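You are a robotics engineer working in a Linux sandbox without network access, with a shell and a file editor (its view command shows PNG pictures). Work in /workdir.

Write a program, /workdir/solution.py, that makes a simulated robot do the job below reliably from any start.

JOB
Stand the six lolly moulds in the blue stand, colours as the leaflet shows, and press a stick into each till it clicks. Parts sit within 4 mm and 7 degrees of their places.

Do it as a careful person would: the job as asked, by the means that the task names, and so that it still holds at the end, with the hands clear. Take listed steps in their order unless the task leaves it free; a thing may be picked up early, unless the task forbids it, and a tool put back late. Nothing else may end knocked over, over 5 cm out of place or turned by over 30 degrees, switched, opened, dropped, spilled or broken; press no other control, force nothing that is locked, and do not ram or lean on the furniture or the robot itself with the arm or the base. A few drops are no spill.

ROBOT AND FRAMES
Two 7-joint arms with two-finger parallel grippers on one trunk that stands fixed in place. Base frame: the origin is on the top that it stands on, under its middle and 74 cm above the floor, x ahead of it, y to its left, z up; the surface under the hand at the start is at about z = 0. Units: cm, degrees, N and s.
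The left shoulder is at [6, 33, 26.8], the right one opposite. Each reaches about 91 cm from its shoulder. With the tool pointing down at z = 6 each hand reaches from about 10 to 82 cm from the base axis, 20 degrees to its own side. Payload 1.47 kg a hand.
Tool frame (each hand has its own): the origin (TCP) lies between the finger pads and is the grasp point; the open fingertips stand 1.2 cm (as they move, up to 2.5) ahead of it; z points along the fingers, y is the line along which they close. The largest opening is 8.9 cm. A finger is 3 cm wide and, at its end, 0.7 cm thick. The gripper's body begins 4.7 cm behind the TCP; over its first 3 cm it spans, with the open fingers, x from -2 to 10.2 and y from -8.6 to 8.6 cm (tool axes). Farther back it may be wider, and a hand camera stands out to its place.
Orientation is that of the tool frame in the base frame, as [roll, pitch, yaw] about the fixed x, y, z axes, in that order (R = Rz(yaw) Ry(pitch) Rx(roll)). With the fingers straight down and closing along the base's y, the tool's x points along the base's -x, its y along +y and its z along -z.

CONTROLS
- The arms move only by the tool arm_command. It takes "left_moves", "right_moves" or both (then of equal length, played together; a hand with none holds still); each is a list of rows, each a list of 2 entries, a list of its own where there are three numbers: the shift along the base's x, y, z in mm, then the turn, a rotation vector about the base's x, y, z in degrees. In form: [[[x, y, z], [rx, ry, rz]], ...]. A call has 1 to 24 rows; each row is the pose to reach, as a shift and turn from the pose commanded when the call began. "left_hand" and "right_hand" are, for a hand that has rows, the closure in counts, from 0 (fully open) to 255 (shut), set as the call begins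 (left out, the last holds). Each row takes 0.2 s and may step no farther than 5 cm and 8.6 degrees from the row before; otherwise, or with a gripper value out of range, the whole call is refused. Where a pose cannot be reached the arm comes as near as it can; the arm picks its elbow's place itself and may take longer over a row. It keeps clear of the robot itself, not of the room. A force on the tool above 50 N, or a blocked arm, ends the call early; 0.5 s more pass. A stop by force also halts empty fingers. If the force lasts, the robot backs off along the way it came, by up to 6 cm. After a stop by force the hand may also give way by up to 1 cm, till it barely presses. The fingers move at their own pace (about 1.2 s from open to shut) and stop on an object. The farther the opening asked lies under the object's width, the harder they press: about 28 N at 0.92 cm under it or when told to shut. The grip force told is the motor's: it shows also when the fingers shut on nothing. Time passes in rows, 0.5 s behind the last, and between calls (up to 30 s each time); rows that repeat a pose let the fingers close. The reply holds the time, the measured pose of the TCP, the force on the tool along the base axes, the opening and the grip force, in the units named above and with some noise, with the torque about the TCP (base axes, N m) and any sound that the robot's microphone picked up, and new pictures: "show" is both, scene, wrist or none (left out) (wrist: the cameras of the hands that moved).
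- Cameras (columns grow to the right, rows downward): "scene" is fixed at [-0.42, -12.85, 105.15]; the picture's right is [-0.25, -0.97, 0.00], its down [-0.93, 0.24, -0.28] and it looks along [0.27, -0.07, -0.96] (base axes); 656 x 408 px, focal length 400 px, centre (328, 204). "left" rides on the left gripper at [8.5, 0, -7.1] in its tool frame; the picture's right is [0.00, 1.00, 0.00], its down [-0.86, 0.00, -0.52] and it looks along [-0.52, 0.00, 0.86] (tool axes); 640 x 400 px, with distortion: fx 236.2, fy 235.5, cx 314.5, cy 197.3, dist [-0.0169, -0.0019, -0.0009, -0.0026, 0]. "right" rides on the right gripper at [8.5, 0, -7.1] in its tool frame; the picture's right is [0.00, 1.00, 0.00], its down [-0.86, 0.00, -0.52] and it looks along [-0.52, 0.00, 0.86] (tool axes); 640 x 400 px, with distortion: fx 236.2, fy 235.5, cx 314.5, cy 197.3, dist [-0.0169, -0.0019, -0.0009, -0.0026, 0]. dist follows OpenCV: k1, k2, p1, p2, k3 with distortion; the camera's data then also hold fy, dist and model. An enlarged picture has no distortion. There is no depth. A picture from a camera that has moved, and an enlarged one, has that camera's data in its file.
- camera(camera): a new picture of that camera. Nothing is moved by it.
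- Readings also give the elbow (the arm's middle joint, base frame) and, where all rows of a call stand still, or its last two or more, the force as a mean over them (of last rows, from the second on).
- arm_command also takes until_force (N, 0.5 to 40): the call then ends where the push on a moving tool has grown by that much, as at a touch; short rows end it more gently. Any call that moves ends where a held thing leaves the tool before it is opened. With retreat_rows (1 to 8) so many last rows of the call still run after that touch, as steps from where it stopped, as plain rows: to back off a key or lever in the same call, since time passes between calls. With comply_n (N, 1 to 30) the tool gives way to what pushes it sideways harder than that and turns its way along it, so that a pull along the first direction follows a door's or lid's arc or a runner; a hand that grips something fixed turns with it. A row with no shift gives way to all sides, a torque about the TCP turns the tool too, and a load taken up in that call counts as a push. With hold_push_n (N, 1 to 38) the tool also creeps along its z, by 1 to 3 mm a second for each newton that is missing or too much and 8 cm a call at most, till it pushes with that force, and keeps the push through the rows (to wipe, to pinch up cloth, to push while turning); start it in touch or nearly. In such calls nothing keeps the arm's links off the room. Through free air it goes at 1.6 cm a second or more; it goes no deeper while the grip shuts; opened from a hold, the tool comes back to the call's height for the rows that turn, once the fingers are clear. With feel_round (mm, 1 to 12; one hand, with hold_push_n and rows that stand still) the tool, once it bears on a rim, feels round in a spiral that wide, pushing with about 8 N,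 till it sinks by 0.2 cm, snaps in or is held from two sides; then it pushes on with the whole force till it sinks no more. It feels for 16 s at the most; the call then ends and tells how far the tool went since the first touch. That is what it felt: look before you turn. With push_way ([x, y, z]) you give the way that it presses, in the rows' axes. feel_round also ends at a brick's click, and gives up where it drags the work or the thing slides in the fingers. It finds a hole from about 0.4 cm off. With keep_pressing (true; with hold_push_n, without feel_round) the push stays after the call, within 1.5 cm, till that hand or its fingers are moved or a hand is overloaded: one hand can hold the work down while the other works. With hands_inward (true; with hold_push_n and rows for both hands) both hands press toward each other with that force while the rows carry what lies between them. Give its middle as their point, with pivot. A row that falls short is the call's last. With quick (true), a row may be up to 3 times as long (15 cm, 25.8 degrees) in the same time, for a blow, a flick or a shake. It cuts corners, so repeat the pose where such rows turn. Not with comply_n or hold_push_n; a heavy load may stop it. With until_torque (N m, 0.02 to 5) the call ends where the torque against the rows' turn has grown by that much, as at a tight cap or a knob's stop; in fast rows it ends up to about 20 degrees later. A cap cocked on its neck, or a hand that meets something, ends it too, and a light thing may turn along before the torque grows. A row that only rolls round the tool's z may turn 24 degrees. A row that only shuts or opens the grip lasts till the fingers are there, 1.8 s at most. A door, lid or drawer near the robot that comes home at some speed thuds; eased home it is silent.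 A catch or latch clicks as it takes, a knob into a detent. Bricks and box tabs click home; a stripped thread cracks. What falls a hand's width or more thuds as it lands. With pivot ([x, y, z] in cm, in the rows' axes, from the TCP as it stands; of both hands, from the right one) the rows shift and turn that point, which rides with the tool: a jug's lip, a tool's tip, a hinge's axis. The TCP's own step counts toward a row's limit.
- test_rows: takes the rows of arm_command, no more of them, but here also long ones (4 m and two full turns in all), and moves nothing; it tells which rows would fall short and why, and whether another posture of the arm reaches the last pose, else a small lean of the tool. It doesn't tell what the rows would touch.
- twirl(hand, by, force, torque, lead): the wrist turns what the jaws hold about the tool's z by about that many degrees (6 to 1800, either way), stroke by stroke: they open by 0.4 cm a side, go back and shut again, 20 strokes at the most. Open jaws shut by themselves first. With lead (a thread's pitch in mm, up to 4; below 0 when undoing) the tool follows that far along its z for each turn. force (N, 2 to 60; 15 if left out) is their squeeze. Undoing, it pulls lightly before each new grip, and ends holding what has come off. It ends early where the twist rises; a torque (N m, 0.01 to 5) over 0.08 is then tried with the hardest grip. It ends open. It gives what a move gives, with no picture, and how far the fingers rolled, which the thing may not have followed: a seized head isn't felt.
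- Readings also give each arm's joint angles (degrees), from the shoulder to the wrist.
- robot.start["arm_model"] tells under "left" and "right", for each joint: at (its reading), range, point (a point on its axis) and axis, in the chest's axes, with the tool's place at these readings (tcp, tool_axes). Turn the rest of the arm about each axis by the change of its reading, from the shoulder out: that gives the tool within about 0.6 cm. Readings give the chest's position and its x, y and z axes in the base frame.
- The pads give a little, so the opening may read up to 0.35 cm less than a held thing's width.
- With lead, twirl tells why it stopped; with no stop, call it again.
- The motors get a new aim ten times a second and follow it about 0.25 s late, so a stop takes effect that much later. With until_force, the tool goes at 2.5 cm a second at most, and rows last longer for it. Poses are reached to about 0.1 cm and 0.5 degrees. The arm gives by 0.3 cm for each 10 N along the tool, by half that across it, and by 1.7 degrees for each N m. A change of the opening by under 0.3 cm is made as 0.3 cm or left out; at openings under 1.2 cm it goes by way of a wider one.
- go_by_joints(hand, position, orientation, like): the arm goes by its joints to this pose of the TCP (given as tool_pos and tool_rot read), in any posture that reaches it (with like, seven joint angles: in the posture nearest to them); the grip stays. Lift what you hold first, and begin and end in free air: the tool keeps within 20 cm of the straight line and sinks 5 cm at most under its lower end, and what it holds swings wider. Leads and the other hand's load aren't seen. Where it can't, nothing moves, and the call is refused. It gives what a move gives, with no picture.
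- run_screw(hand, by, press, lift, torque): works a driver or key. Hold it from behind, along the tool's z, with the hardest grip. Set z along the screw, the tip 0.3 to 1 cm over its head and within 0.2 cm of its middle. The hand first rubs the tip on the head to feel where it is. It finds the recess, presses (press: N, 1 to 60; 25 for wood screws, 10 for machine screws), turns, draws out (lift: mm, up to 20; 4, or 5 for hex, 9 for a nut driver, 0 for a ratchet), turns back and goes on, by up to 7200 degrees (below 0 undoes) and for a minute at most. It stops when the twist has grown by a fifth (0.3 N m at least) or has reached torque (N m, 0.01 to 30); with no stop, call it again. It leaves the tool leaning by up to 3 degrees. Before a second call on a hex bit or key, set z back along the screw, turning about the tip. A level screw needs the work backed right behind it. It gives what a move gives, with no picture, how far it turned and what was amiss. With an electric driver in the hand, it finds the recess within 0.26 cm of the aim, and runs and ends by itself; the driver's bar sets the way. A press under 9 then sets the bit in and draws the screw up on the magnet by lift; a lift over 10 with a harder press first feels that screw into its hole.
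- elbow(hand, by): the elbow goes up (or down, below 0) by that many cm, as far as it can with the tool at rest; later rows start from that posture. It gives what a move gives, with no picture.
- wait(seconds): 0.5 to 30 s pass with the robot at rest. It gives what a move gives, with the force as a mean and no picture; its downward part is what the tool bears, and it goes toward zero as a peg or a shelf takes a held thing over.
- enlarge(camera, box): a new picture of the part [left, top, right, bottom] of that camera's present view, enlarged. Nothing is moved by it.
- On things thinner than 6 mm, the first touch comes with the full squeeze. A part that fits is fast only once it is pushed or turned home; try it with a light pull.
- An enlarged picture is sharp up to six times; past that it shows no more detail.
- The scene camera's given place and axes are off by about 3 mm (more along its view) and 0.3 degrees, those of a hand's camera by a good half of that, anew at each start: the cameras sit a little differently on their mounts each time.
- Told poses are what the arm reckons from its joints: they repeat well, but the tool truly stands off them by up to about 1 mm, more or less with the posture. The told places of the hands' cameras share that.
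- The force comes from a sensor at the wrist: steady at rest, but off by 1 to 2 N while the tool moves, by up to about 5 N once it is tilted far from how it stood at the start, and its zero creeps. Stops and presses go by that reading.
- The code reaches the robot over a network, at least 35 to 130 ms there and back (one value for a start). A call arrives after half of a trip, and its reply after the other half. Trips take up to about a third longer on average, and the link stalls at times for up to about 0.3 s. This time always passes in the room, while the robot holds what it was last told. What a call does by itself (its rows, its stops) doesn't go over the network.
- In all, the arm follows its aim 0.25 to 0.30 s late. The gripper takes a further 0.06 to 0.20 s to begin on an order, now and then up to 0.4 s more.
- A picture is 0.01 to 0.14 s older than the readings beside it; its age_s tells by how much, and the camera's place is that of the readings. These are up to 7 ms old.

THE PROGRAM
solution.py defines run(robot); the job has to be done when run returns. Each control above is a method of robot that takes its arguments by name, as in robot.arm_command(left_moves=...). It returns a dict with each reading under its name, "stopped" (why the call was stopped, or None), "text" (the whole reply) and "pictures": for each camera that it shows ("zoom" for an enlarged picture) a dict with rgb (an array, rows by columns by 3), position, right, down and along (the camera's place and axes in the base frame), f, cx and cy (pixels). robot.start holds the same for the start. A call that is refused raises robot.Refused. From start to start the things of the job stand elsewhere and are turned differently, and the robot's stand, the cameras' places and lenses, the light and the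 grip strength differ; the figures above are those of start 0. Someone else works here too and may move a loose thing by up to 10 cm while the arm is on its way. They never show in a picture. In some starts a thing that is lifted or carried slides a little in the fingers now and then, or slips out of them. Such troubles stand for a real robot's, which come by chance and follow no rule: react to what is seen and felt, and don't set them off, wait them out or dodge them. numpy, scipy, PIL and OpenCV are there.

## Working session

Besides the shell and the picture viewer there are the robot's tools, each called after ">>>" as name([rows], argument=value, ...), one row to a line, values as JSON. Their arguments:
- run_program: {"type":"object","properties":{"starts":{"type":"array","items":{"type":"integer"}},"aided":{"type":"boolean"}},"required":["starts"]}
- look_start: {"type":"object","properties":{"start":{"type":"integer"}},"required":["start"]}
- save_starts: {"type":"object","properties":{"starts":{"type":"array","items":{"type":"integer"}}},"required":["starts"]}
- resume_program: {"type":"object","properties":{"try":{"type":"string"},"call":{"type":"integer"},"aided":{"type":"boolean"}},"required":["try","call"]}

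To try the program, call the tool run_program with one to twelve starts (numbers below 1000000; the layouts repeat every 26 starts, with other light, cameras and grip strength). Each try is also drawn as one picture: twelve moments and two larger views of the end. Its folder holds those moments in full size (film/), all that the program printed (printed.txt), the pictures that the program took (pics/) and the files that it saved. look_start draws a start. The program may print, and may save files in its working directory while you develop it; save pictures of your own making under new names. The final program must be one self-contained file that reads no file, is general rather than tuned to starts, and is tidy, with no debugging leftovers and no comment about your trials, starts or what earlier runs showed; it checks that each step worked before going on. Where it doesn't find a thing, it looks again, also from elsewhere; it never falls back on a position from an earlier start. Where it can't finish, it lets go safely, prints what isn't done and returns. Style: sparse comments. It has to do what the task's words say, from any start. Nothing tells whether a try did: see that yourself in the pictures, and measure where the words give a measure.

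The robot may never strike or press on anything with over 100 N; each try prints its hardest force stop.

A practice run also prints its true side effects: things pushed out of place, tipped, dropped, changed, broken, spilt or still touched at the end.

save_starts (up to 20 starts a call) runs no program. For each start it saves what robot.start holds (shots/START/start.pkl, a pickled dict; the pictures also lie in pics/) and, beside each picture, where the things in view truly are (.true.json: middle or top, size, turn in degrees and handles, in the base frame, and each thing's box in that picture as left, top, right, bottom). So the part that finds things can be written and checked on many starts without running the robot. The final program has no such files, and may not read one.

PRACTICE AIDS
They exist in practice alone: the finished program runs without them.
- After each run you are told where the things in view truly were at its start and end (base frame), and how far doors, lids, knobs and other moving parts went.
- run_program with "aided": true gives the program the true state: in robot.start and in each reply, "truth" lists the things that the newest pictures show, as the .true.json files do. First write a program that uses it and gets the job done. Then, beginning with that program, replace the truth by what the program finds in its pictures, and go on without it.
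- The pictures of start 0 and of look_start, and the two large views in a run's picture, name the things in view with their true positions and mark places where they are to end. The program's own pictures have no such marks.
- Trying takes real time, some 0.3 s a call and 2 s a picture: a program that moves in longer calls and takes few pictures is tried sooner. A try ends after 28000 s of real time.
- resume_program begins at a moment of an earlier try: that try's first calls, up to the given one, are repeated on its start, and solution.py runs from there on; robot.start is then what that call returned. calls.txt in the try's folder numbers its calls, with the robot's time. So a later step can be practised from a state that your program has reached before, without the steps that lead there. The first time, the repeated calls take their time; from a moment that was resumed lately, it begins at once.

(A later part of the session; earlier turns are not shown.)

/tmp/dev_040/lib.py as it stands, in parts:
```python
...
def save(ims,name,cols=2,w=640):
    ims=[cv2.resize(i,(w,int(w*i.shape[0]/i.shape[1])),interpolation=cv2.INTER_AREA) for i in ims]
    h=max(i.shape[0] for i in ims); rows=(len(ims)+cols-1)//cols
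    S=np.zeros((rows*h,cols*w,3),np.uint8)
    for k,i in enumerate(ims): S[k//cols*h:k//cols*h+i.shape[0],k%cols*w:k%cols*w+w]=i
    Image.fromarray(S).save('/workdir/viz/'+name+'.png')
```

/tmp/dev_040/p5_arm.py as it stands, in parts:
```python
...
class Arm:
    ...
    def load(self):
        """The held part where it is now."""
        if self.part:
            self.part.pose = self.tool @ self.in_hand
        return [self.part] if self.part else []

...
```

```bash
cd /workdir && cat dev/p6_job.py
```

```text
# ---------------------------------------------------------------- the job

# bearing, radius, height, lean and yaw of the tool for a look across the table
FIRST_LOOKS = {"left": [(-45, 30, 40, 12, 15), (-45, 34, 38, 52, 0)],
               "right": [(-40, 34, 39, 15, 30), (0, 34, 39, 50, 0), (35, 40, 39, 50, -10), (45, 40, 39, 15, -35)]}
FURTHER_LOOKS = {"left": [(-20, 22, 40, 25, 40), (-60, 30, 40, 0, -60)],
                 "right": [(-75, 30, 39, 25, 0), (-20, 30, 39, 0, 110), (20, 26, 39, 30, 0), (60, 34, 39, 0, -120)]}
BACK_OFF = shift(z=-9)


def crowding(room):
    """The cost of so little room beside the hand."""
    return np.inf if room < -0.25 else 2 * max(0.8 - room, 0) + 10 * max(0.3 - room, 0)


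def clusters(spots):
    while spots:
        group = spots[:1]
        for _ in range(3):
            group = [s for s in spots if norm((s - np.mean(group, 0))[:2]) < 24]
        spots = [s for s in spots if not any(s is g for g in group)]
        yield group


def takes(held, width, options, then=()):
    """Yields (cost, grasp), best first, for the options that a hand at this pose on a part leaves to the other.

    Where grasps are given that are to come then, it has to leave room for one of these in turn.
    """
    def apart(a, b):
        return np.degrees(np.arccos(np.clip(a[:3, 2] @ b[:3, 2], -1, 1)))

    def surcharge(grasp):
        boxes = hand_boxes(grasp.opening)
        room = clearance(grasp.pose, boxes, cloud, 2.0)
        if room > 0.3 and then:
            room = min(room, max((clearance(grasp.pose, boxes, hand, 2.0) for last, hand in later
                                  if 70 < apart(grasp.pose, last.pose) < 122), default=0))
        return max(1.5 - room, 0) if room > 0.3 else np.inf

    cloud = np.vstack([Hand(held, w).cloud for w in (width, width + 1.7)])
    later = [(last, Hand(last.pose, last.opening).cloud) for last in then]
    return cheapest([(cost + abs(apart(g.pose, held) - 95) / 40, g) for g, cost in options.items()
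                     if 58 < apart(g.pose, held) < 128], surcharge, priced=True)


class Job:
    def __init__(self, robot):
        readings = dict(robot.start)
        self.scene = Scene()
        self.arms = [Arm(robot, name, readings, self.scene) for name in ("left", "right")]
        self.troubles = (Setback, robot.Refused, ValueError)
        self.steps = [(kind, k) for kind in (Mould, Stick) for k in range(6)]
        self.flavours = {}
        self.stale = set()
        self.leads = {Mould: [], Stick: []}
        self.misses = []
        self.snags = Counter()
        self.finishes = {}
        self.snapped = set()
        self.fumbles = 0
        self.setbacks = 0  # in a row

    def other(self, arm):
        return self.arms[arm is self.arms[0]]

    def todo(self):
        return [(kind, k) for kind, k in self.steps if k not in self.scene.done[kind]]

    # ---- getting about

    def obstacles(self, *skip):
        return np.vstack([thing.cloud for thing in self.scene.things(*skip)])

    def route(self, arm, goal, width=0.0, onward=None):
        """A clear way to the goal from which the arm can also go straight onward, or None."""
        other = self.other(arm)
        hands = [Hand(shift(z=-drop) @ other.tool, other.width) for drop in ((0, 12) if other.parked else (0,))]
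        cloud = np.vstack([self.obstacles()] + [thing.cloud for thing in hands + other.load()])
        boxes = arm.bulk(width)
        floor = both_halves(boxes)

        def room(m):
            return min(clearance(m, boxes, cloud, arriving=False), apply(m, floor)[:, 2].min() - 1)

        def is_clear(m):
            return room(m) > min(margin, first - 0.3 + gap(m, arm.aim) / 5, last - 0.3 + gap(m, goal) / 5)

        if (last := room(goal)) < 0.3 or arm.strains(goal)[0] == np.inf:
            return None
        arm.unwind(lambda m: room(m) > 1.5)
        first, refusals = room(arm.aim), 0
        beyond = [] if onward is None else straight(goal, onward, 2.5)
        for margin, height, pull in itertools.product((2.5, 1.1), (0, 19, 23, 27, 33, 40), (0, 8, 16, -8)):
            a, b = (shift(z=max(height - m[2, 3], 0)) @ m for m in (arm.aim, goal))
            sweep = arm.swing(a, b, pull)
            path = straight(arm.aim, a) + sweep + straight(b, goal)
            if sweep and all(map(is_clear, path)) and arm.manages(path + beyond):
                if arm.reaches(path + beyond):
                    return path
                if (refusals := refusals + 1) == 3:
                    break
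        return None

    def travel(self, arm, goals, width=None, onward=None):
        """Goes to the first of the goals that there is a way to, and tells whether there was one."""
        for goal in goals:
            if path := self.route(arm, goal, width or 0.0, onward):
                arm.follow(path, width=width)
                return True
        return False

    def park(self, arm):
        if not arm.parked:
            bearings, radius = ((25, 0, -15, -35), 22) if arm.side > 0 else ((-60, -35, -80, -10), 30)
            arm.parked = self.travel(arm, (arm.polar(bearing, radius, 39) for bearing in bearings))

    # ---- looking

    def sweep(self, looks):
        views = {}
        for arm in self.arms:
            if self.scene.leaflet:
                self.park(self.other(arm))
            views[arm] = [arm.look() for look in looks[arm.name] if self.travel(arm, [arm.polar(*look)], OPEN)]
            if arm.side > 0 and not self.scene.leaflet:
                self.travel(arm, [arm.polar(-15, 20, 40)])
        return views

    def survey(self):
        scene = self.scene
        for arm in self.arms:
            high = shift(z=max(38 - arm.aim[2, 3], 0)) @ arm.aim
            near = pose(high[:3, :3], arm.polar(arm.bearing(high), 28, high[2, 3])[:3, 3])
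            arm.play(straight(arm.aim, high) + straight(high, near), width=OPEN)
        views = [view for arm, own in self.sweep(FIRST_LOOKS).items() for view in arm.calibrate(own)]
        if not scene.find_fixtures(views):
            views += sum(self.sweep(FURTHER_LOOKS).values(), [])
            if not scene.find_fixtures(views):
                raise Setback("the leaflet or the stand is not to be seen")
        self.read_leaflet()
        for kind in (Mould, Stick):
            self.leads[kind] = scene.spots(kind, views)
            self.search(kind)
        if not scene.learn_flavours():
            raise Setback("three pairs of moulds are not to be seen")

    def read_leaflet(self):
        """Learns which colour each step sets and which column it ends in."""
        leaflet, arm = self.scene.leaflet, self.arms[1]
        for aside, radius in ((0, 32), (15, 28), (-15, 28), (0, 22)):
            if not self.travel(arm, [arm.polar(arm.bearing(leaflet.pose) + aside, radius, 38, 50, -aside)], OPEN):
                continue
            view = arm.look(apply(leaflet.pose, Leaflet.loops[0]))
            moved = copy.copy(leaflet)
            if refine(moved, [view], [], (0.5, 0.5, 0.2, 0.5, 0.5, 1.5), (0.6, 0.4, 0.3)) > 0.38:
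                leaflet.pose = moved.pose
            if reading := leaflet.read(view):
                by_step, by_column = reading
                self.flavours = {k: by_column[k % 3] for k in range(6)}
                self.steps[:6] = [(Mould, by_column.index(f) + row) for f in by_step for row in (0, 3)]
                return
        raise Setback("the leaflet cannot be read")

    def look_around(self, area, sides, both):
        """Close views of an area from several sides, by both hands if asked or if the first one's are poor."""
        box = corners((*area, 1, 8))
        middle, views = pose(at=box.mean(0)), []
        for arm in sorted(self.arms, key=lambda a: a.radius(middle) + 18 * (a.side > 0)):
            self.park(self.other(arm))
            for yaw, lean in sides[::-1 if arm.joints[6] * arm.side > 0 else 1]:
                tries = (34, 0, lean), (38, 25, lean), (38, -25, lean), (38, 0, -lean / 2 - 5)
                goals = (viewpoint(middle[:3, 3], far, arm.bearing(middle) + yaw + d, slant) for far, d, slant in tries)
                if self.travel(arm, goals, OPEN):
                    views.append(arm.look(box))
            if not both and len(views) > 1 and np.mean([view.burnt.mean() for view in views]) < 0.3:
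                break
        return views

    def search(self, kind):
        """Finds the parts of a kind that aren't in place yet, starting where they were last seen."""
        scene = self.scene
        spots = [part.middle for part in scene.loose[kind]] + self.leads[kind]
        for looks in (FIRST_LOOKS, FURTHER_LOOKS, None):
            for group in clusters(spots):
                if views := self.look_around(around(group, 7), kind.sides, both=looks is None):
                    scene.follow_fixtures(kind, views, group)
                    scene.find_parts(kind, views, around(group, 12))
                if looks and self.setbacks > 2:
                    # A faint find may be a mere glow, while the part lies elsewhere.
                    scene.loose[kind] = [part for part in scene.loose[kind] if part.support > 2 * part.least_support]
            if looks is None or not scene.missing(kind):
                break
            views = sum(self.sweep(looks).values(), [])
            scene.follow_stand(views)
            spots = scene.spots(kind, views)
        self.leads[kind] = []
        self.stale.discard(kind)

    def fit_held(self, arm, view, cover=()):
        """Measures how the part sits in the hand."""
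        if not arm.holds():
            raise Setback(f"the {arm.part.name} has left the hand")
        part, = arm.load()
        things = self.scene.things() + list(cover)
        evidence = Evidence([view], type(part), cover)
        spread = (0.6, 0.12, 0.6) + ((1.5, 12, 2) if arm.grasp.site == "top" else (8, 15, 8))
        pivot = shift(z=1.3)
        slides = [pivot @ turn("y", a) @ inv(pivot) @ shift(x, 0, z)
                  for a, x, z in itertools.product((0, 20, -20, 45, -45), (0, 1, -1), (0, 1.2))]
        for group in (slides[:1], slides):
            guesses = [type(part)(arm.tool @ slide @ arm.in_hand) for slide in group]
            for guess in guesses:
                guess.agreement = refine(guess, [view], things, spread, (0.6, 0.35, 0.2, 0.1, 0.07), arm.tool[:3, :3])
            best = max(guesses, key=lambda g: g.agreement ** 2 * evidence.support(g))
            if best.agreement > (0.55 if cover else 0.38):
                break
        if best.agreement < 0.2 or evidence.support(best) < 1.5:
            raise Setback(f"the {part.name} is not to be seen in the hand")
        arm.in_hand = inv(arm.tool) @ best.pose
        arm.load()

    # ---- picking up

    def pick_options(self, parts):
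        """Yields (arm, part, grasp) for taking one of the parts, best first."""
        scene, options, clouds = self.scene, [], {}
        for part in parts:
            cloud = self.obstacles(part)
            clouds[part] = cloud[norm(cloud[:, :2] - part.middle[:2], axis=1) < 32]
            raised = np.vstack([part.cloud[::5] + (0, 0, z) for z in (1, 2, 3.5, 5)])
            buried = sum(other.distance(raised).min() < -0.1 for other in scene.loose[type(part)] if other is not part)
            grasps = [g for g in part.grasps() if part.pose[2, :3] @ g.pose[:3, 2] < -0.55]
            tools = part.pose @ np.reshape([g.pose for g in grasps], (-1, 4, 4))
            costs = np.array([g.cost + (180 - tilt(m)) / 25 for g, m in zip(grasps, tools)])
            costs += 4 * buried
            for miss in self.misses:
                costs += 2.5 * ((norm((tools - miss)[:, :3, 3], axis=1) < 2) & (tools[:, :3, 0] @ miss[:3, 0] > 0.8))
            for arm in self.arms:
                across = self.other(arm).radius(part.pose) < 27
                for grasp, cost in zip(grasps, costs + arm.strains_up(tools) + 0.3 * arm.parked + 4 * across):
                    options.append((cost + min(self.finishes[arm].get(grasp, 5), 5), (arm, part, grasp)))
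        for arm, part, grasp in cheapest(options, lambda o: crowding(self.room(o[1], o[2], clouds[o[1]]))):
            if (grasp in self.finishes[arm] or part.stands_from(grasp)
                    or self.next_grasps(arm, type(part), grasp.settled, grasp.width, 1)):
                yield arm, part, grasp

    def room(self, part, grasp, cloud):
        tool = part.pose @ grasp.pose
        shut, wide = hand_boxes(grasp.width), hand_boxes(grasp.opening)
        tips, body = apply(tool, both_halves([*shut[:2], *wide[:2]])), apply(tool, both_halves(wide[2:]))
        above = min(3 * (tips[:, 2].min() - self.scene.floor(tips)) - 0.1, body[:, 2].min() - 1.2)
        return min(clearance(tool, wide, cloud, 1.0), above)

    def seize(self, parts):
        """Closes a hand on one of the parts and returns that arm."""
        tried = []
        for arm, part, grasp in itertools.islice(self.pick_options(parts), 150):
            tool = part.pose @ grasp.pose
            if any(a is arm and gap(m, tool) < 2 and angle_between(m, tool) < 12 for a, m in tried):
                continue
            self.park(self.other(arm))
            routes = (self.route(arm, tool @ shift(z=-back), grasp.opening, tool) for back in (8, 13))
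            if path := next(filter(None, routes), None):
                break
            tried.append((arm, tool))
        else:
            raise Setback(f"there is no way to take a {parts[0].name}")
        arm.follow(path, width=grasp.opening)
        if not self.scene.follow_part(part, arm.look(part.cloud, 6), 2.5 + 4 * self.setbacks):
            self.misses.append(tool)
            raise Setback(f"the {part.name} no longer lies as it did")
        cloud, finishes = self.obstacles(part), self.finishes[arm]
        alike = [g for g in part.grasps() if g.site == grasp.site and (g in finishes) == (grasp in finishes)
                 and g.pose[:3, 2] @ grasp.pose[:3, 2] > 0.95 and g.pose[:3, 0] @ grasp.pose[:3, 0] > 0.9]
        costs = [g.cost + finishes.get(g, 0) + angle_between(g.pose, grasp.pose) / 30 for g in alike]
        costs += arm.strains([part.pose @ g.pose for g in alike])
        grasp = next(cheapest(zip(costs, alike), lambda g: crowding(self.room(part, g, cloud))), None)
        if grasp is None:
            self.misses.append(tool)
            raise Setback(f"there is no room for the fingers at the {part.name}")
        self.close_on(arm, part, grasp, gap(arm.aim, part.pose @ grasp.pose))
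        self.scene.loose[type(part)].remove(part)
        return arm

    def close_on(self, arm, part, grasp, back):
        tool = part.pose @ grasp.pose
        ready = tool @ shift(z=-back)
        arm.follow(straight(arm.aim, ready, 1.0) + [ready], width=grasp.opening)
        if arm.line(tool, 0.5, until_force=6):
            if gap(arm.tool, tool) > 0.4:
                self.misses.append(tool)
                arm.line(ready)
                raise Setback(f"the fingers met something on their way to the {part.name}")
< truncated lines 297-307 >
...e, up, 1.5))

    def release(self, arm):
        arm.grip(max(arm.grasp.opening, arm.width + 1.2))
        arm.part = None
        free = arm.aim @ shift(z=-3)
        arm.play(straight(arm.aim, free, 1.0) + straight(free, arm.aim @ BACK_OFF))

    # ---- from hand to hand

    def next_grasps(self, giver, kind, held, width, count):
        """The best (cost, grasp) for the other hand: those that finish the step, else those that lead there."""
        own, others = ({g: g.cost + cost for g, cost in self.finishes[arm].items()}
                       for arm in (giver, self.other(giver)))
        standing = {g: g.cost + 4 for g in kind.grasps() if kind.stands_from(g)}
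        found = list(itertools.islice(takes(held, width, standing | others), count))
        if len(found) < count:
            finishes = own or others
            between = {g: g.cost + 4 for g in kind.grasps() if g.site in ("body", "flange", "blade") and g.square}
            then = sorted(finishes, key=finishes.get)[:4]
            found += itertools.islice(takes(held, width, between, then), count - len(found))
        return found

    def meetings(self, giver, grasp):
        """Poses of the held part, with their costs, in which both hands reach it, leaning towards each other."""
        hands = {giver: inv(giver.in_hand), self.other(giver): grasp.pose}
        left, right = (hands[arm] for arm in self.arms)
        own = inv(frame(right[:3, 2] - left[:3, 2], right[:3, 2] + left[:3, 2], (left[:3, 3] + right[:3, 3]) / 2))
        places, costs = [], []
        for x, y, z, yaw, lean in itertools.product((25, 32, 39), (-14, -7, 0, 7, 14), (13, 21),
                                                    (0, 22, -22, 44, -44), (0, 22, -22)):
            places.append(flat(x, y, yaw, z) @ turn("y", lean) @ turn("z", 90) @ DOWN @ own)
            costs.append(abs(x - 32) / 30 + abs(y) / 30 + (z - 13) / 12 + abs(yaw) / 80 + abs(lean) / 80
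                         + max(22 - norm((x, y) - self.scene.stand.pose[:2, 3]), 0) / 10)
        for arm, hand in hands.items():
            costs += np.maximum(*(arm.strains(np.array(places) @ m) for m in (hand, hand @ BACK_OFF)))
        return zip(costs, places)

    def hand_over(self, giver):
        """Passes the part to the other hand. Returns the arm that then holds it."""
        taker, part, cloud = self.other(giver), giver.part, self.obstacles()
        self.park(taker)

        def surcharge(plan):
            grasp, place = plan
            rooms = (clearance(place @ inv(giver.in_hand), giver.bulk(6.0), cloud),
                     clearance(place @ grasp.pose, hand_boxes(grasp.opening), cloud))
            return 0 if min(rooms) > 3 else np.inf

        grasps = self.next_grasps(giver, type(part), inv(giver.in_hand), giver.width, 16)
        plans = [(cost + more, (grasp, place)) for more, grasp in grasps for cost, place in self.meetings(giver, grasp)]
        for grasp, place in itertools.islice(cheapest(plans, surcharge), 0, 60, 4):
            goal = place @ inv(giver.in_hand)
            if self.travel(giver, [goal], onward=goal @ BACK_OFF):
                tool = giver.load()[0].pose @ grasp.pose
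                if self.travel(taker, [tool @ BACK_OFF], grasp.opening, tool):
                    break
        else:
            raise Setback(f"there is no way to hand the {part.name} over")
        hand = Hand(giver.tool, giver.width)
        self.fit_held(giver, taker.look(part.cloud, 2.5), [hand])
        now = part.pose @ grasp.pose
        if gap(now, tool) > 2.5 or clearance(now, hand_boxes(grasp.opening), hand.cloud) < 0.2:
            return giver
        self.close_on(taker, part, grasp, gap(taker.aim, now))
        self.release(giver)
        self.park(giver)
        return taker

    def pass_on(self, arm, suits):
        """Passes the part to and fro till the way that an arm holds it suits. Returns that arm."""
        for _ in range(6):
            if not suits(arm):
                arm = self.hand_over(arm)
        return arm

    # ---- putting in place

    def placings(self, arm, kind, k, grasps):
        """The (cost, grasp, tool's pose) with which the arm can put a part so held into seat k, best first."""
        seat = self.scene.seat(kind, k)
        cloud = np.vstack([t.cloud for t in self.scene.things() if norm((t.pose - seat)[:2, 3]) > 2])
        cloud = cloud[norm(cloud[:, :2] - seat[:2, 3], axis=1) < 25]
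        ways = [(g, seat @ m @ g.settled) for g in grasps if g.site == "top" for m in (np.eye(4), HALF_TURN)]
        tools = np.reshape([tool for _, tool in ways], (-1, 4, 4))
        found = [(strain + crowding(clearance(tool, hand_boxes(grasp.opening), cloud, 1.0) - 0.3), grasp, tool)
                 for (grasp, tool), strain in zip(ways, arm.strains_up(tools)) if strain < np.inf]
        found = [(cost + 2 * self.snags[arm, kind, k], grasp, tool) for cost, grasp, tool in found if cost < 10]
        return sorted(found, key=lambda way: way[0])

    def ways_in(self, arm, k):
        return self.placings(arm, type(arm.part), k, [replace(arm.grasp, settled=inv(arm.in_hand))])

    def aim_at(self, arm, k):
        """Hovers over seat k and returns the tool's pose that puts the held part there."""
        scene, part = self.scene, arm.part
        kind = type(part)
        for aside in (0, 4, -4, 0):
            seat = scene.seat(kind, k)
            ways = sorted(self.ways_in(arm, k), key=lambda way: way[0] + angle_between(way[2], arm.aim) / 400)
            hovers = ((HOVER @ tool @ shift(y=y), tool) for _, _, tool in ways for y in dict.fromkeys((aside, 0)))
            if not any(self.travel(arm, [hover], onward=tool) for hover, tool in hovers):
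                self.snags[arm, kind, k] += 1
                raise Setback(f"there is no way to put the {part.name} in")
            view = arm.look(np.vstack([scene.stand.cloud, arm.load()[0].cloud, seat[:3, 3]]), 1)
            self.fit_held(arm, view)
            if not scene.follow_stand([view], [part]):
                arm.line(shift(z=10) @ arm.aim)
                if not scene.follow_stand([arm.look()], arm.load()):
                    raise Setback("the stand is not where it was")
            elif gap(seat, scene.seat(kind, k)) < 1.5 and angle_between(nearer_flip(seat, part.pose), part.pose) < 8:
                if kind is Mould:
                    return nearer_flip(scene.seat(Mould, k), part.pose) @ inv(arm.in_hand)
                if mould := scene.seen_in_seat(Mould, k, view, [part]):
                    return nearer_flip(mould.pose @ Stick.seat, part.pose) @ inv(arm.in_hand)
        self.snags[arm, kind, k] += 1
        raise Setback(f"the {part.name} cannot be lined up with its place")

    def insert(self, arm, k):
        kind = type(arm.part)
        for aside, short in kind.entries:
            goal = self.aim_at(arm, k) @ shift(aside)
            above = shift(z=arm.aim[2, 3] - goal[2, 3]) @ goal
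            arm.follow(straight(arm.aim, above, 1.0) + straight(above, shift(z=kind.depth + 2.5) @ goal, 1.5))
            if not arm.line(shift(z=0.8) @ goal, 0.42, until_force=5):
                arm.line(shift(z=-0.8) @ goal, 0.08, until_force=4, loaded=True)
            if not arm.clicked and (abs(arm.tool[2, 3] - goal[2, 3]) > short or not arm.holds()):
                self.fit_held(arm, arm.look(arm.load()[0].cloud, 2.5))
            height = (arm.load()[0].pose - self.scene.seat(kind, k))[2, 3]
            if arm.clicked or -0.7 < height < short:
                return
            arm.line(above, 1.5)
        raise Setback(f"the {kind.name} does not go in")

    def press(self, arm):
        """Pushes ever harder till the stick clicks. Between the pushes it is let go, to settle in the opening."""
        poised = arm.aim
        for n, force in enumerate((13, 24, 32, 39)):
            if n and not arm.clicked:
                arm.grip(arm.grasp.opening)
                arm.line(shift(z=min(arm.aim[2, 3] - poised[2, 3], 0)) @ poised)
                arm.grip(0)
            if not arm.clicked:
                arm.line(shift(z=-2.0) @ arm.aim, 0.1, until_force=force, loaded=True)
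        self.release(arm)
        if not arm.clicked:
            raise Setback("the stick did not click")

    def confirm(self, arm, kind, k):
        scene = self.scene
        view = arm.look(np.vstack([scene.stand.cloud, kind(scene.seat(kind, k)).cloud]), 1)
        scene.follow_stand([view], [kind(scene.seat(kind, k))])
        if not scene.seen_in_seat(kind, k, view):
            raise Setback(f"the {kind.name} is not to be seen in its place")
        scene.done[kind].add(k)

    def put_down(self, arm):
        """Sets what the hand holds on a bare patch within reach of both arms."""
        part, cloud = arm.part, self.obstacles()
        self.park(self.other(arm))
        tool = pose(inv(arm.in_hand)[:3, :3]) if part.stands_from(arm.grasp) else DOWN
        height = max(-apply(tool @ arm.in_hand, np.vstack(part.hulls))[:, 2].min(), fingertip(arm.width))
        low = cloud[cloud[:, 2] < 20][::5, :2]
        goals, costs = [], []
        for x, y in itertools.product(range(14, 50, 3), range(-21, 22, 3)):
            cost = max(10 - norm(low - (x, y), axis=1).min(), 0) + max(a.radius(shift(x, y)) for a in self.arms) / 15
            goals += [flat(x, y, yaw, height) @ tool for yaw in range(0, 360, 90)]
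            costs += [cost] * 4
        for index in np.argsort(costs + arm.strains_up(goals))[:40]:
            if self.travel(arm, [HOVER @ goals[index]], onward=goals[index]):
                break
        if not arm.line(shift(z=height + 2 - arm.aim[2, 3]) @ arm.aim, 0.6, until_force=5):
            arm.line(shift(z=-3) @ arm.aim, 0.15, until_force=3, loaded=True)
        self.leads[type(part)].append(arm.load()[0].middle)
        self.stale.add(type(part))
        self.release(arm)

    # ---- the whole

    def fits(self, part, k):
        return isinstance(part, Stick) or self.scene.flavour(part) == self.flavours[k]

    def at_home(self, part, k):
        """Whether a part stands in seat k as it should, though a stick may still need pressing."""
        return self.fits(part, k) and self.scene.sits(part, k, 3 if isinstance(part, Stick) else 1)

    def strays(self):
        """The parts of one kind that lie on the stand where they don't belong."""
        for parts in self.scene.loose.values():
            if found := [p for p in parts if self.scene.on_stand(p) and not any(self.at_home(p, k) for k in range(6))]:
                return found
        return []

    def clear_stand(self):
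        """Moves a stray part to the table. If that keeps failing, the nearest bare mould goes first to make room."""
        scene, parts = self.scene, self.strays()
        self.stale.add(type(parts[0]))
        bare = {k: parts[0].distance(Mould(scene.seat(Mould, k)).cloud).min()
                for k in scene.done[Mould] - scene.done[Stick]}
        if self.fumbles > 1 and min(bare.values(), default=np.inf) < 4:
            k = min(bare, key=bare.get)
            parts = [scene.unseat(k, self.flavours[k])]
            self.stale.add(Mould)
            self.fumbles = 0
        self.fumbles += 1
        kind = type(parts[0])
        finishes = {g: 0 for g in kind.grasps() if kind is Stick or kind.stands_from(g)}
        self.finishes = dict.fromkeys(self.arms, finishes)
        arm = self.seize(parts)
        self.lift(arm)
        self.put_down(self.pass_on(arm, lambda holder: holder.grasp in finishes))
        self.fumbles = 0

    def do_step(self, kind, k):
        """Fills seat k, or else puts a part down where it is easier to take for that."""
        scene = self.scene
        there = [p for p in scene.loose[kind] if self.at_home(p, k)]
        if there and (kind is Mould or k in self.snapped):
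            scene.loose[kind].remove(there[0])
            scene.done[kind].add(k)
            return
        parts = there or [p for p in scene.loose[kind]
                          if self.fits(p, k) and not any(self.at_home(p, j) for j in range(6))]
        if not parts:
            raise Setback(f"no {kind.name} for this place is to be seen")
        self.finishes = {arm: {grasp: cost for cost, grasp, _ in self.placings(arm, kind, k, kind.grasps())[::-1]}
                         for arm in self.arms}
        for arm in self.arms:
            arm.clicked = False
        arm = self.seize(parts)
        if not (there and scene.sits(arm.part, k)):
            self.lift(arm)
            arm = self.pass_on(arm, lambda holder: kind.stands_from(holder.grasp) or self.ways_in(holder, k))
            if not self.ways_in(arm, k):
                self.put_down(arm)
                return
            self.insert(arm, k)
        self.leads[kind].append(scene.seat(kind, k)[:3, 3])
        if kind is Stick:
            self.press(arm)
            self.snapped.add(k)
        else:
            self.release(arm)
        self.confirm(arm, kind, k)
        self.leads[kind].pop()

    def let_go(self):
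        for arm in self.arms:
            if arm.part:
                arm.grip(None)
                if arm.grips():
                    self.put_down(arm)
                else:
                    self.leads[type(arm.part)].append(arm.load()[0].middle)
                    arm.part = None

    def attempt(self, action, *details, times=1):
        """Tells whether the action went through."""
        for _ in range(times):
            try:
                action(*details)
                return True
            except self.troubles as trouble:
                print(f"Setback: {trouble}.")
                self.setbacks += 1
        return False

    def work(self):
        failures, clearings = Counter(), 0
        while sum(failures.values()) < 32:
            steps = [(kind, k) for kind, k in self.todo()
                     if failures[kind, k] < 10 and (kind is Mould or k in self.scene.done[Mould])]
            if not steps:
                break
            for kind in (Mould, Stick):
                if kind in self.stale:
                    self.attempt(self.search, kind)
            if clearings < 16 and self.strays():
                clearings += 1
                self.attempt(self.clear_stand)
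            else:
                kind, k = min(steps, key=lambda step: (step[0] is Stick, failures[step] // 5))
                if self.attempt(self.do_step, kind, k):
                    self.setbacks = 0
                else:
                    self.stale.add(kind)
                failures[kind, k] += k not in self.scene.done[kind]
            self.attempt(self.let_go, times=3)


def run(robot):
    job = Job(robot)
    if job.attempt(job.survey, times=2):
        job.work()
    for arm in job.arms:
        job.attempt(job.park, arm, times=2)
    for kind, k in job.todo():
        row, column = ("back", "front")[k // 3], ("left", "middle", "right")[k % 3]
        print(f"Not done: the {kind.name} in the {row} row, {column}.")
```

```bash
cd /workdir && ls runs/041_start401/pics/*.png | sed -n 78,112p | xargs -n1 basename | tr '\n' ' '; python3 - <<'E'
import json,glob
for f in sorted(glob.glob('/workdir/runs/041_start401/pics/*.json')):
    n=f.split('/')[-1].split('_')[0]
    if n.isdigit() and 320<int(n)<375:
        d=json.load(open(f)); print(n,{k:d[k] for k in d if k in('position','along','age_s')})
E
```

```text
120_zoom.png 1212_zoom.png 1215_zoom.png 1219_zoom.png 1223_zoom.png 1228_zoom.png 1231_zoom.png 1235_zoom.png 1241_zoom.png 1244_zoom.png 1247_zoom.png 1250_zoom.png 1255_zoom.png 1258_zoom.png 1261_zoom.png 1264_zoom.png 1269_zoom.png 1273_zoom.png 1279_zoom.png 1283_zoom.png 1288_zoom.png 128_zoom.png 1291_zoom.png 1295_zoom.png 1300_zoom.png 1303_zoom.png 1307_zoom.png 1313_zoom.png 1316_zoom.png 131_zoom.png 139_zoom.png 146_zoom.png 149_zoom.png 157_zoom.png 164_zoom.png 334 {'position': [39.05, -9.17, 30.65], 'along': [-0.3632, 0.2639, -0.8935], 'age_s': 0.028}
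346 {'position': [38.27, -33.88, 29.61], 'along': [-0.6788, -0.0701, -0.7309], 'age_s': 0.035}
353 {'position': [40.43, -33.78, 26.08], 'along': [-0.6865, -0.0691, -0.7238], 'age_s': 0.045}
356 {'position': [34.21, -66.45, 19.57], 'along': [0.1182, 0.5627, -0.8181], 'age_s': 0.037}
367 {'position': [34.36, 21.82, 19.36], 'along': [-0.08, -0.9767, -0.1993], 'age_s': 0.029}
```

View /workdir/runs/041_start401/film/06_784s.png

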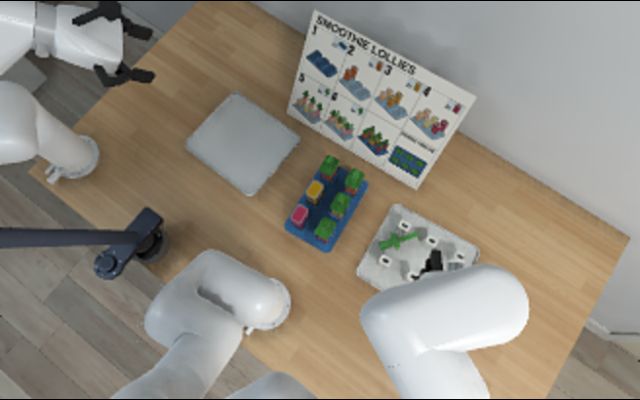

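```bash
cd /workdir && python3 - <<'E'
import json,glob
from PIL import Image, ImageDraw
fs=sorted((int(f.split('/')[-1].split('_')[0]),f) for f in glob.glob('/workdir/runs/041_start401/pics/*_zoom.json'))
sel=[(n,f) for n,f in fs if 362<n<425]
for n,f in sel:
    d=json.load(open(f)); print(n,{k:d[k] for k in d if k in('position','along')})
W=Image.new('RGB',(1600,1200))
for i,(n,f) in enumerate(sel[:12]):
    im=Image.open(f.replace('.json','.png')).convert('RGB'); im.thumbnail((400,400)); ImageDraw.Draw(im).text((4,4),str(n),fill=(255,0,0)); W.paste(im,((i%4)*400,(i//4)*400))
W.save('/tmp/m401.png')
E
sed -n 292,310p dev/p6_job.py
```

```text
367 {'position': [34.36, 21.82, 19.36], 'along': [-0.08, -0.9767, -0.1993]}
381 {'position': [42.75, -32.85, 32.97], 'along': [-0.0305, 0.3186, -0.9474]}
387 {'position': [42.28, -29.65, 29.92], 'along': [-0.017, 0.2649, -0.9642]}
394 {'position': [46.8, -60.83, 18.6], 'along': [-0.5219, -0.3234, -0.7893]}
405 {'position': [25.35, -58.49, 35.14], 'along': [0.5501, 0.3319, -0.7664]}
409 {'position': [38.01, -50.71, 38.54], 'along': [-0.2139, 0.1174, -0.9698]}
412 {'position': [51.04, -57.87, 35.2], 'along': [-0.5637, 0.3123, -0.7646]}
417 {'position': [37.79, -35.91, 35.06], 'along': [0.0113, -0.6487, -0.7609]}
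420 {'position': [18.22, 1.04, 35.11], 'along': [0.6333, -0.1169, -0.7651]}
424 {'position': [42.31, 9.73, 35.18], 'along': [-0.4173, -0.487, -0.7673]}
        if arm.line(tool, 0.5, until_force=6):
            if gap(arm.tool, tool) > 0.4:
                self.misses.append(tool)
                arm.line(ready)
                raise Setback(f"the fingers met something on their way to the {part.name}")
            arm.line(arm.aim @ shift(z=-0.15))
        arm.grip(grasp.width - part.pinch)
        arm.part, arm.grasp, arm.in_hand = part, grasp, inv(arm.tool) @ tool @ inv(grasp.settled)
        if not arm.holds() or arm.width > grasp.width + 0.4:
            self.misses.append(tool)
            self.release(arm)
            raise Setback(f"the fingers missed the {part.name}")

    def lift(self, arm):
        free, up = (shift(z=z) @ arm.aim for z in (1.5, max(12 - arm.load()[0].lowest, 7)))
        arm.follow(straight(arm.aim, free, 0.5) + straight(free, up, 1.5))

    def release(self, arm):
        arm.grip(max(arm.grasp.opening, arm.width + 1.2))
```

View /tmp/m401.png

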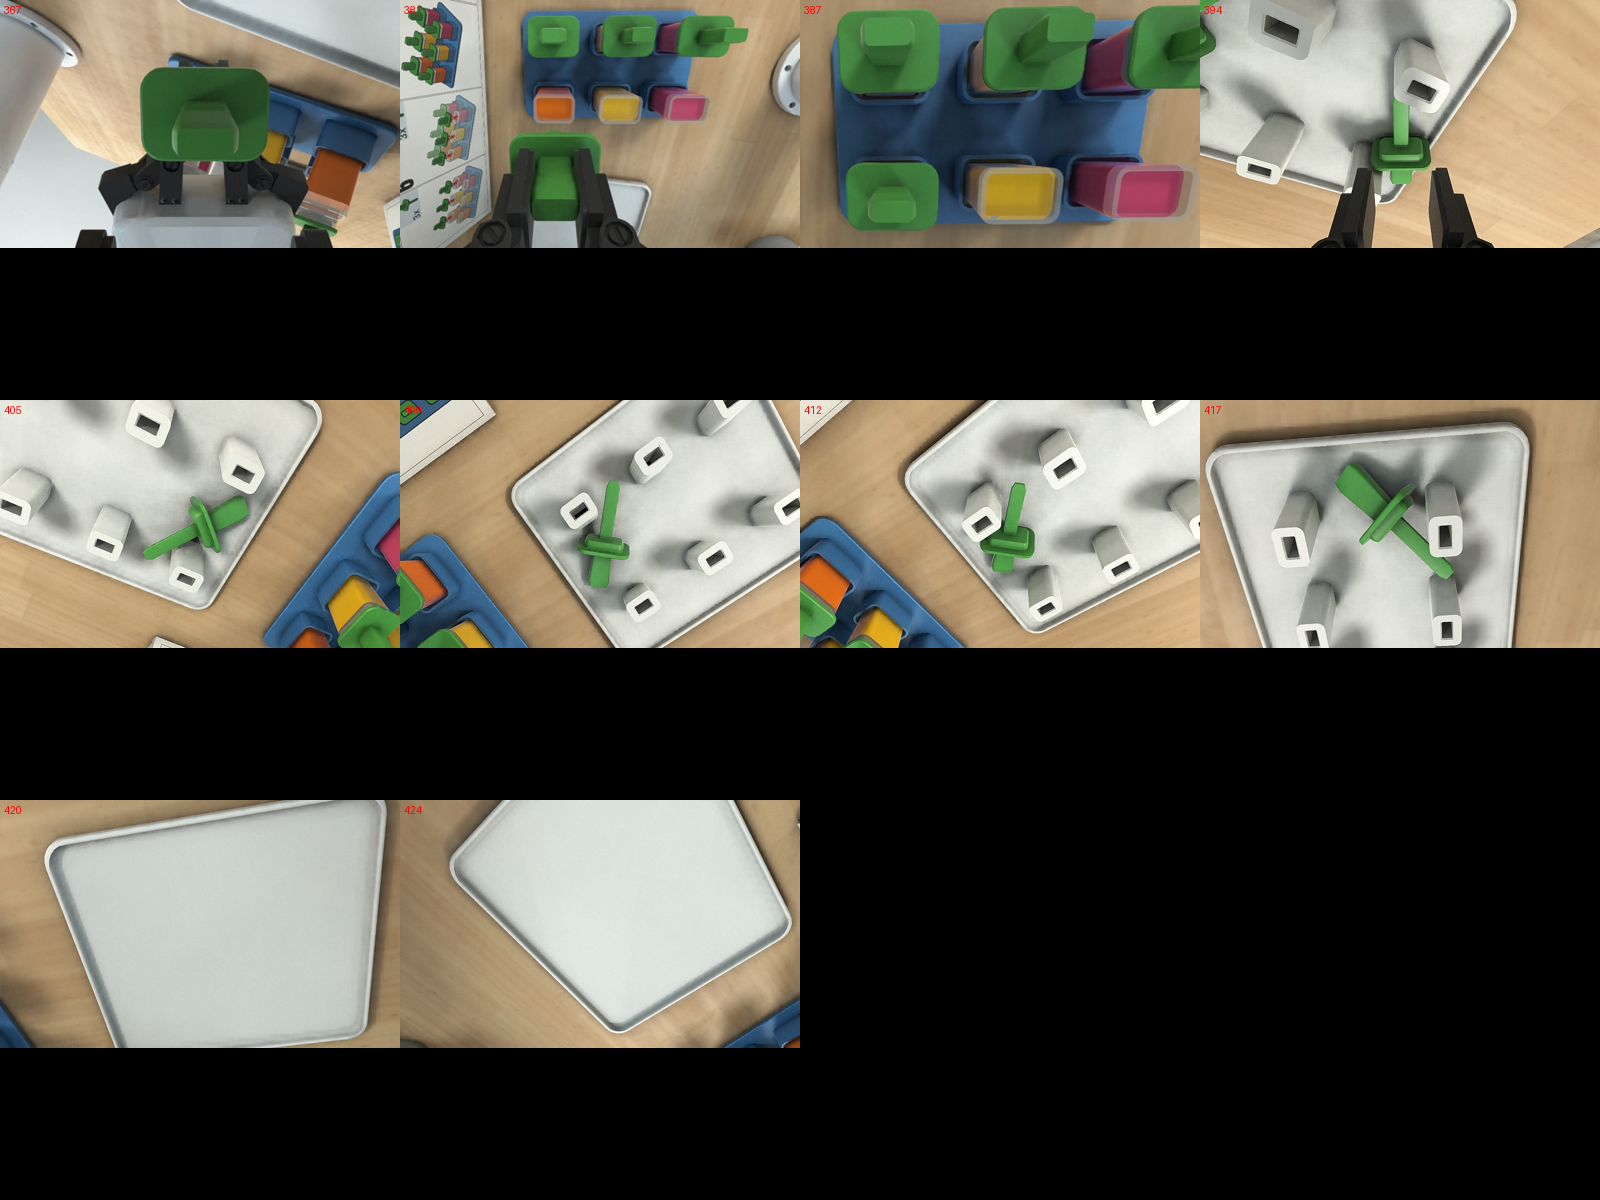

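```bash
cd /workdir && ls dev; cat dev/p5*.py
```

```text
base0.py
bias.py
camstats.py
collect.py
data.py
debug.py
ed.py
lib.py
misaim.py
mkworlds.py
mock.py
p1_core.py
p2_see.py
p3_things.py
p4_scene.py
p5_arm.py
p6_job.py
rect.py
redo.py
sabotage.py
shades.py
shades2.py
sheet.py
stress.py
touch.py
weak.py
worlds.pkl


# ---------------------------------------------------------------- the arms

LENS = frame((0, 1, 0), (-0.517, 0, 0.856), (8.5, 0, -7.1))
HOVER = shift(z=12)


def viewpoint(target, distance, yaw, lean):
    """The tool's pose whose camera looks back at the target from this side."""
    eye = target + distance * (np.sin(np.radians(lean)) * ray(yaw) + (0, 0, np.cos(np.radians(lean))))
    return pose(at=eye) @ turn("z", yaw) @ turn("y", lean - 17) @ DOWN @ pose(at=-LENS[:3, 3])


class Linkage:
    """An arm's kinematics, for many postures at a time."""

    def __init__(self, model, chest):
        self.zero = np.array(model["at"], float)
        self.range = np.array(model["range"], float)
        self.axes = np.array([unit(chest[:3, :3] @ axis) for axis in model["axis"]])
        self.points = apply(chest, model["point"])
        self.tcp = chest @ frame(model["tool_axes"][0], model["tool_axes"][2], model["tcp"])
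        self.shoulder = self.points[0, :2]
        self.spins = np.zeros((7, 4, 4))
        self.spins[:, :3, :3] = np.cross(np.eye(3), self.axes[:, None])
        self.spins[:, :3, 3] = np.cross(self.points, self.axes)

    def forward(self, joints):
        """The tool's poses, and the joints' axes and places."""
        angles = np.radians(joints - self.zero)[..., None, None]
        m = np.eye(4) + np.sin(angles) * self.spins + (1 - np.cos(angles)) * (self.spins @ self.spins)
        for k in range(1, 7):
            m[:, k] = m[:, k - 1] @ m[:, k]
        axes, points = ((m[..., :3, :3] @ v[..., None])[..., 0] for v in (self.axes, self.points))
        return m[:, 6] @ self.tcp, axes, points + m[..., :3, 3]

    def solve(self, tools, joints, free=(1,) * 7):
        """Postures near the given ones that reach the poses; NaN where there is none."""
        joints = np.array(joints, float)
        for _ in range(12):
            now, axes, points = self.forward(joints)
            twists = np.cross(now[:, :3, :3], tools[:, :3, :3], axis=1).sum(2) / 2
            errors = np.hstack([(tools - now)[:, :3, 3] / 30, twists])
            if np.abs(errors).max() < 2e-4:
                break
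            rates = np.dstack([np.cross(axes, now[:, None, :3, 3] - points) / 30, axes]) * np.reshape(free, (7, 1))
            damped = rates.swapaxes(1, 2) @ rates + 1e-3 * np.eye(6)
            steps = (rates @ np.linalg.solve(damped, errors[..., None]))[..., 0]
            joints += np.degrees(steps / np.maximum(2 * norm(steps, axis=1, keepdims=True), 1))
        return np.where(norm(errors, axis=1, keepdims=True) < 0.002, joints, np.nan)

    def upright(self, tools):
        """The postures with the elbow up that reach these poses."""
        out = tools[:, :2, 3] - 22 * tools[:, :2, 2] - self.shoulder
        spin = tools[:, :2, 0] - tools[:, :2, 2] * (tools[:, 2, 0] / (tools[:, 2, 2] - 1.001))[:, None]
        seeds, way = np.tile([0.0, -25, 0, 130, 0, 65, 0], (len(tools), 1)), np.sign(self.axes[0, 2])
        seeds[:, 0], seeds[:, 6] = way * heading(out.T), way * (heading(out.T) - heading(spin.T))
        joints = self.solve(tools, seeds, (1, 1, 0, 1, 1, 1, 1))
        joints[:, 6] = wrap(joints[:, 6])
        return joints

    def track(self, tools, joints):
        """The postures on a way through these poses, or None if a joint would jump or come to its stop."""
        postures = [joints]
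        for tool in tools:
            postures.append(self.solve(tool[None], postures[-1:])[0])
            margin = np.minimum(postures[-1] - self.range[:, 0], self.range[:, 1] - postures[-1])
            if not (margin.min() > 1.5 and np.abs(postures[-1] - postures[-2]).max() < 30):
                return None
        return np.array(postures)


class Arm:
    # the joint angles beyond which a posture counts as strained, and as out of the question
    EASY = np.array([(-100, 100), (-60, 45), (-90, 90), (75, 150), (-80, 80), (38, 125), (-100, 100)])
    LIMITS = np.array([(-150, 150), (-105, 95), (-170, 170), (47, 178), (-150, 150), (6, 165), (-166, 166)])

    def __init__(self, robot, name, readings, scene):
        self.robot, self.name, self.readings, self.scene = robot, name, readings, scene
        self.side = 1 if name == "left" else -1
        chest = pose(np.transpose(readings["chest axes"]), readings["chest position"])
        self.linkage = Linkage(robot.start["arm_model"][name], chest)
        self.shoulder = self.linkage.shoulder
        self.aim = self.tool
        self.calibration = ()
        self.part = self.grasp = self.in_hand = None
        self.parked = self.clicked = False

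    @property
    def tool(self):
        axes = Rotation.from_euler("xyz", self.readings[self.name + "_tool_rot"], degrees=True)
        return pose(axes.as_matrix(), self.readings[self.name + "_tool_pos"])

    @property
    def width(self):
        return self.readings[self.name + "_width"]

    @property
    def joints(self):
        return np.array(self.readings[self.name + "_joint angles"], float)

    def bearing(self, m):
        return heading(m[:2, 3] - self.shoulder)

    def radius(self, m):
        return norm(m[:2, 3] - self.shoulder)

    def polar(self, bearing, radius, height, lean=0, yaw=0):
        return flat(*(self.shoulder + radius * ray(bearing)[:2]), bearing + yaw, height) @ turn("y", -lean) @ DOWN

    def headroom(self, postures):
        """How much nearer each posture could come to the leaflet, the wall or the other arm's shoulder."""
        tools, _, points = self.linkage.forward(postures)
        links = np.concatenate([points[:, 2:], (tools @ shift(z=-8))[:, None, :3, 3]], axis=1)
        apart = norm(links[..., :2] - self.shoulder * (1, -1), axis=2).min(1)
        return np.minimum(self.scene.headroom(points[:, 2:]), apart - 20.8)

    def strains(self, tools):
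        """A cost for each pose, which grows near the joints' stops, a straight wrist or elbow, and the wall."""
        tools = np.reshape(tools, (-1, 4, 4))
        costs = np.full(len(tools), np.inf)
        near = norm(tools[:, :2, 3] - 22 * tools[:, :2, 2] - self.shoulder, axis=1) < 70
        if near.any():
            postures = self.linkage.upright(tools[near])
            beyond = ((postures[..., None] - self.EASY) / (self.LIMITS - self.EASY)).reshape(len(postures), -1)
            beyond = np.maximum(np.column_stack([beyond, 1 - self.headroom(postures) / 3]), 0)
            costs[near] = np.where((beyond < 1).all(1), 2 * (beyond ** 3).sum(1), np.inf)
        return costs

    def strains_up(self, tools):
        """The same for a way up from each pose."""
        return np.maximum(self.strains(tools), self.strains(HOVER @ tools))

    def swing(self, start, goal, pull=0):
        """The poses of an even sweep of all joints, drawn towards the shoulder by so much."""
        a, b = self.linkage.solve(start[None], [self.joints]), self.linkage.upright(goal[None])
        if np.isnan(a + b).any():
            return []
        t = np.linspace(0, 1, 200)[:, None]
        t -= 0.06 * np.sin(2 * np.pi * t)
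        tools = self.linkage.forward(a + (b - a) * t)[0]
        outward = tools[:, :2, 3] - self.shoulder
        tools[:, :2, 3] -= pull * np.sin(np.pi * t) * outward / norm(outward, axis=1, keepdims=True)
        steps = np.diff(tools, axis=0)
        pace = max(norm(steps[:, :3, 3], axis=1).max() / (3.8 if self.part else 4.7),
                   np.degrees(norm(steps[:, :3, :3], axis=(1, 2)).max() / 2 ** 0.5) / 8.0, 1 / 199)
        return [*tools[199:0:-max(int(1 / pace), 1)][:0:-1], goal]

    def manages(self, poses):
        """Whether the arm gets through the poses within its stops and with its links clear of the room."""
        postures = self.linkage.track(poses, self.joints)
        if postures is None:
            return False
        room = self.headroom(postures)
        return room.min() > min(0, room[0] - 0.5)

    def reaches(self, poses):
        some = poses[::-1][::len(poses) // 24 + 1][::-1]
        return "fall short" not in self.robot.test_rows(**self.moves(some))["text"]

    def unwind(self, is_clear):
        """Brings a shoulder that has wound up back to the upright posture, if there is room for that."""
        tool = self.tool
        goal = self.linkage.upright(tool[None])[0]
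        if abs(self.joints[2]) < 30 or np.isnan(goal).any():
            return
        postures = np.linspace(self.joints, goal, 7)
        if self.headroom(postures)[1:].min() > 0 and all(map(is_clear, self.linkage.forward(postures)[0])):
            angles = Rotation.from_matrix(tool[:3, :3]).as_euler("xyz", degrees=True)
            with suppress(self.robot.Refused):
                self.readings.update(self.robot.go_by_joints(
                    hand=self.name, position=tool[:3, 3].tolist(), orientation=angles.tolist(), like=goal.tolist()))
            self.aim = self.tool

    def moves(self, poses):
        rows, last = [], np.zeros(3)
        for m in poses:
            short = Rotation.from_matrix(m[:3, :3] @ self.aim[:3, :3].T).as_rotvec(degrees=True)
            last = min(short, short * (1 - 360 / max(norm(short), 1e-9)), key=lambda way: norm(way - last))
            rows.append([(10 * (m[:3, 3] - self.aim[:3, 3])).tolist(), last.tolist()])
        return {self.name + "_moves": rows}

    def play(self, poses, width=None, loaded=False, **options):
        """Moves through the poses. Returns why it stopped early, or None."""
        if width is not None:
            options[self.name + "_hand"] = int(np.clip(round(255 * (1 - width / 8.95)), 0, 255))
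        self.parked = False
        for first in range(0, len(poses), 21):
            part = poses[first:first + 21]
            reply = self.robot.arm_command(**self.moves(part), **options)
            self.readings.update(reply)
            self.clicked |= bool(re.search(r"heard:.*(snap|click)", reply["text"]))
            short = not loaded and (gap(part[-1], self.tool) > 0.6 or angle_between(part[-1], self.tool) > 3)
            if reply["stopped"] or short:
                self.aim = self.tool
                if self.part and not self.holds():
                    return f"the {self.part.name} has left the hand"
                return reply["stopped"] or "the arm fell short"
            self.aim = part[-1] if loaded else blend(part[-1], self.tool, 0.3)
        return None

    def follow(self, poses, **options):
        if reason := self.play(poses, **options):
            raise Setback(reason)

    def line(self, goal, step=3.5, **options):
        return self.play(straight(self.aim, goal, step), **options)

    def grip(self, width):
        self.play([self.aim], width=width, loaded=True)

    def grips(self):
        return self.readings[self.name + "_finger_force"] > 4 and self.width > 0.15

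    def holds(self):
        return self.part is not None and self.grips() and self.width > self.grasp.width - 0.78

    def load(self):
        """The held part where it is now."""
        if self.part:
            self.part.pose = self.tool @ self.in_hand
        return [self.part] if self.part else []

    def bulk(self, width):
        boxes = hand_boxes(max(width, self.width))
        if self.part:
            points = apply(self.in_hand, np.vstack(self.part.hulls))
            low, high = points.min(0), points.max(0)
            boxes = np.vstack([boxes, (low[0], high[0], 0, max(high[1], -low[1]), low[2], high[2])])
        return boxes

    def look(self, points=None, margin=0.0):
        """A view of these points and a margin round them, or else of everything."""
        lens = self.robot.start["pictures"][self.name]
        size = np.array(lens["rgb"].shape[1::-1])
        low, high = (0, 0), size
        if points is not None:
            local = apply(inv(self.tool @ LENS), points)
            uv = np.vstack([lens["f"] * (local[:, :2] + d) / np.maximum(local[:, 2:], 1) for d in (margin, -margin)])
            uv += lens["cx"], lens["cy"]
            low = np.clip(uv.min(0), 0, size - 110)
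            high = np.clip(uv.max(0), low + 110, size)
        reply = self.robot.enlarge(camera=self.name, box=[int(v) for v in (*low, *high)])
        return View(reply["pictures"]["zoom"], self.tool, self.width, *self.calibration)

    def calibrate(self, views):
        """Learns the camera's errors from wide views, and returns these views set right."""
        raw = [View(*view.source) for view in views or [self.look()]]
        self.calibration = colour_cast(raw), mount_error(raw)
        return [View(*view.source, *self.calibration) for view in raw]
```

```bash
cd /workdir && cat > solution.py <<'E'
def run(robot):
    s = robot.start
    print(s.get("text"))
    for k in ("clock", "right_tool_pos", "right_tool_rot", "right_width", "left_tool_pos", "stopped"):
        print(k, s.get(k))
    r = robot.camera(camera="scene")
    print([(t.get("name"), t.get("middle")) for t in r.get("truth", [])] if isinstance(r.get("truth"), list) else r.get("truth"))
    r = robot.wait(seconds=1)
    print(r["text"])
    r = robot.camera(camera="scene")
    r = robot.camera(camera="right")
E
```

```text
(no output)
```

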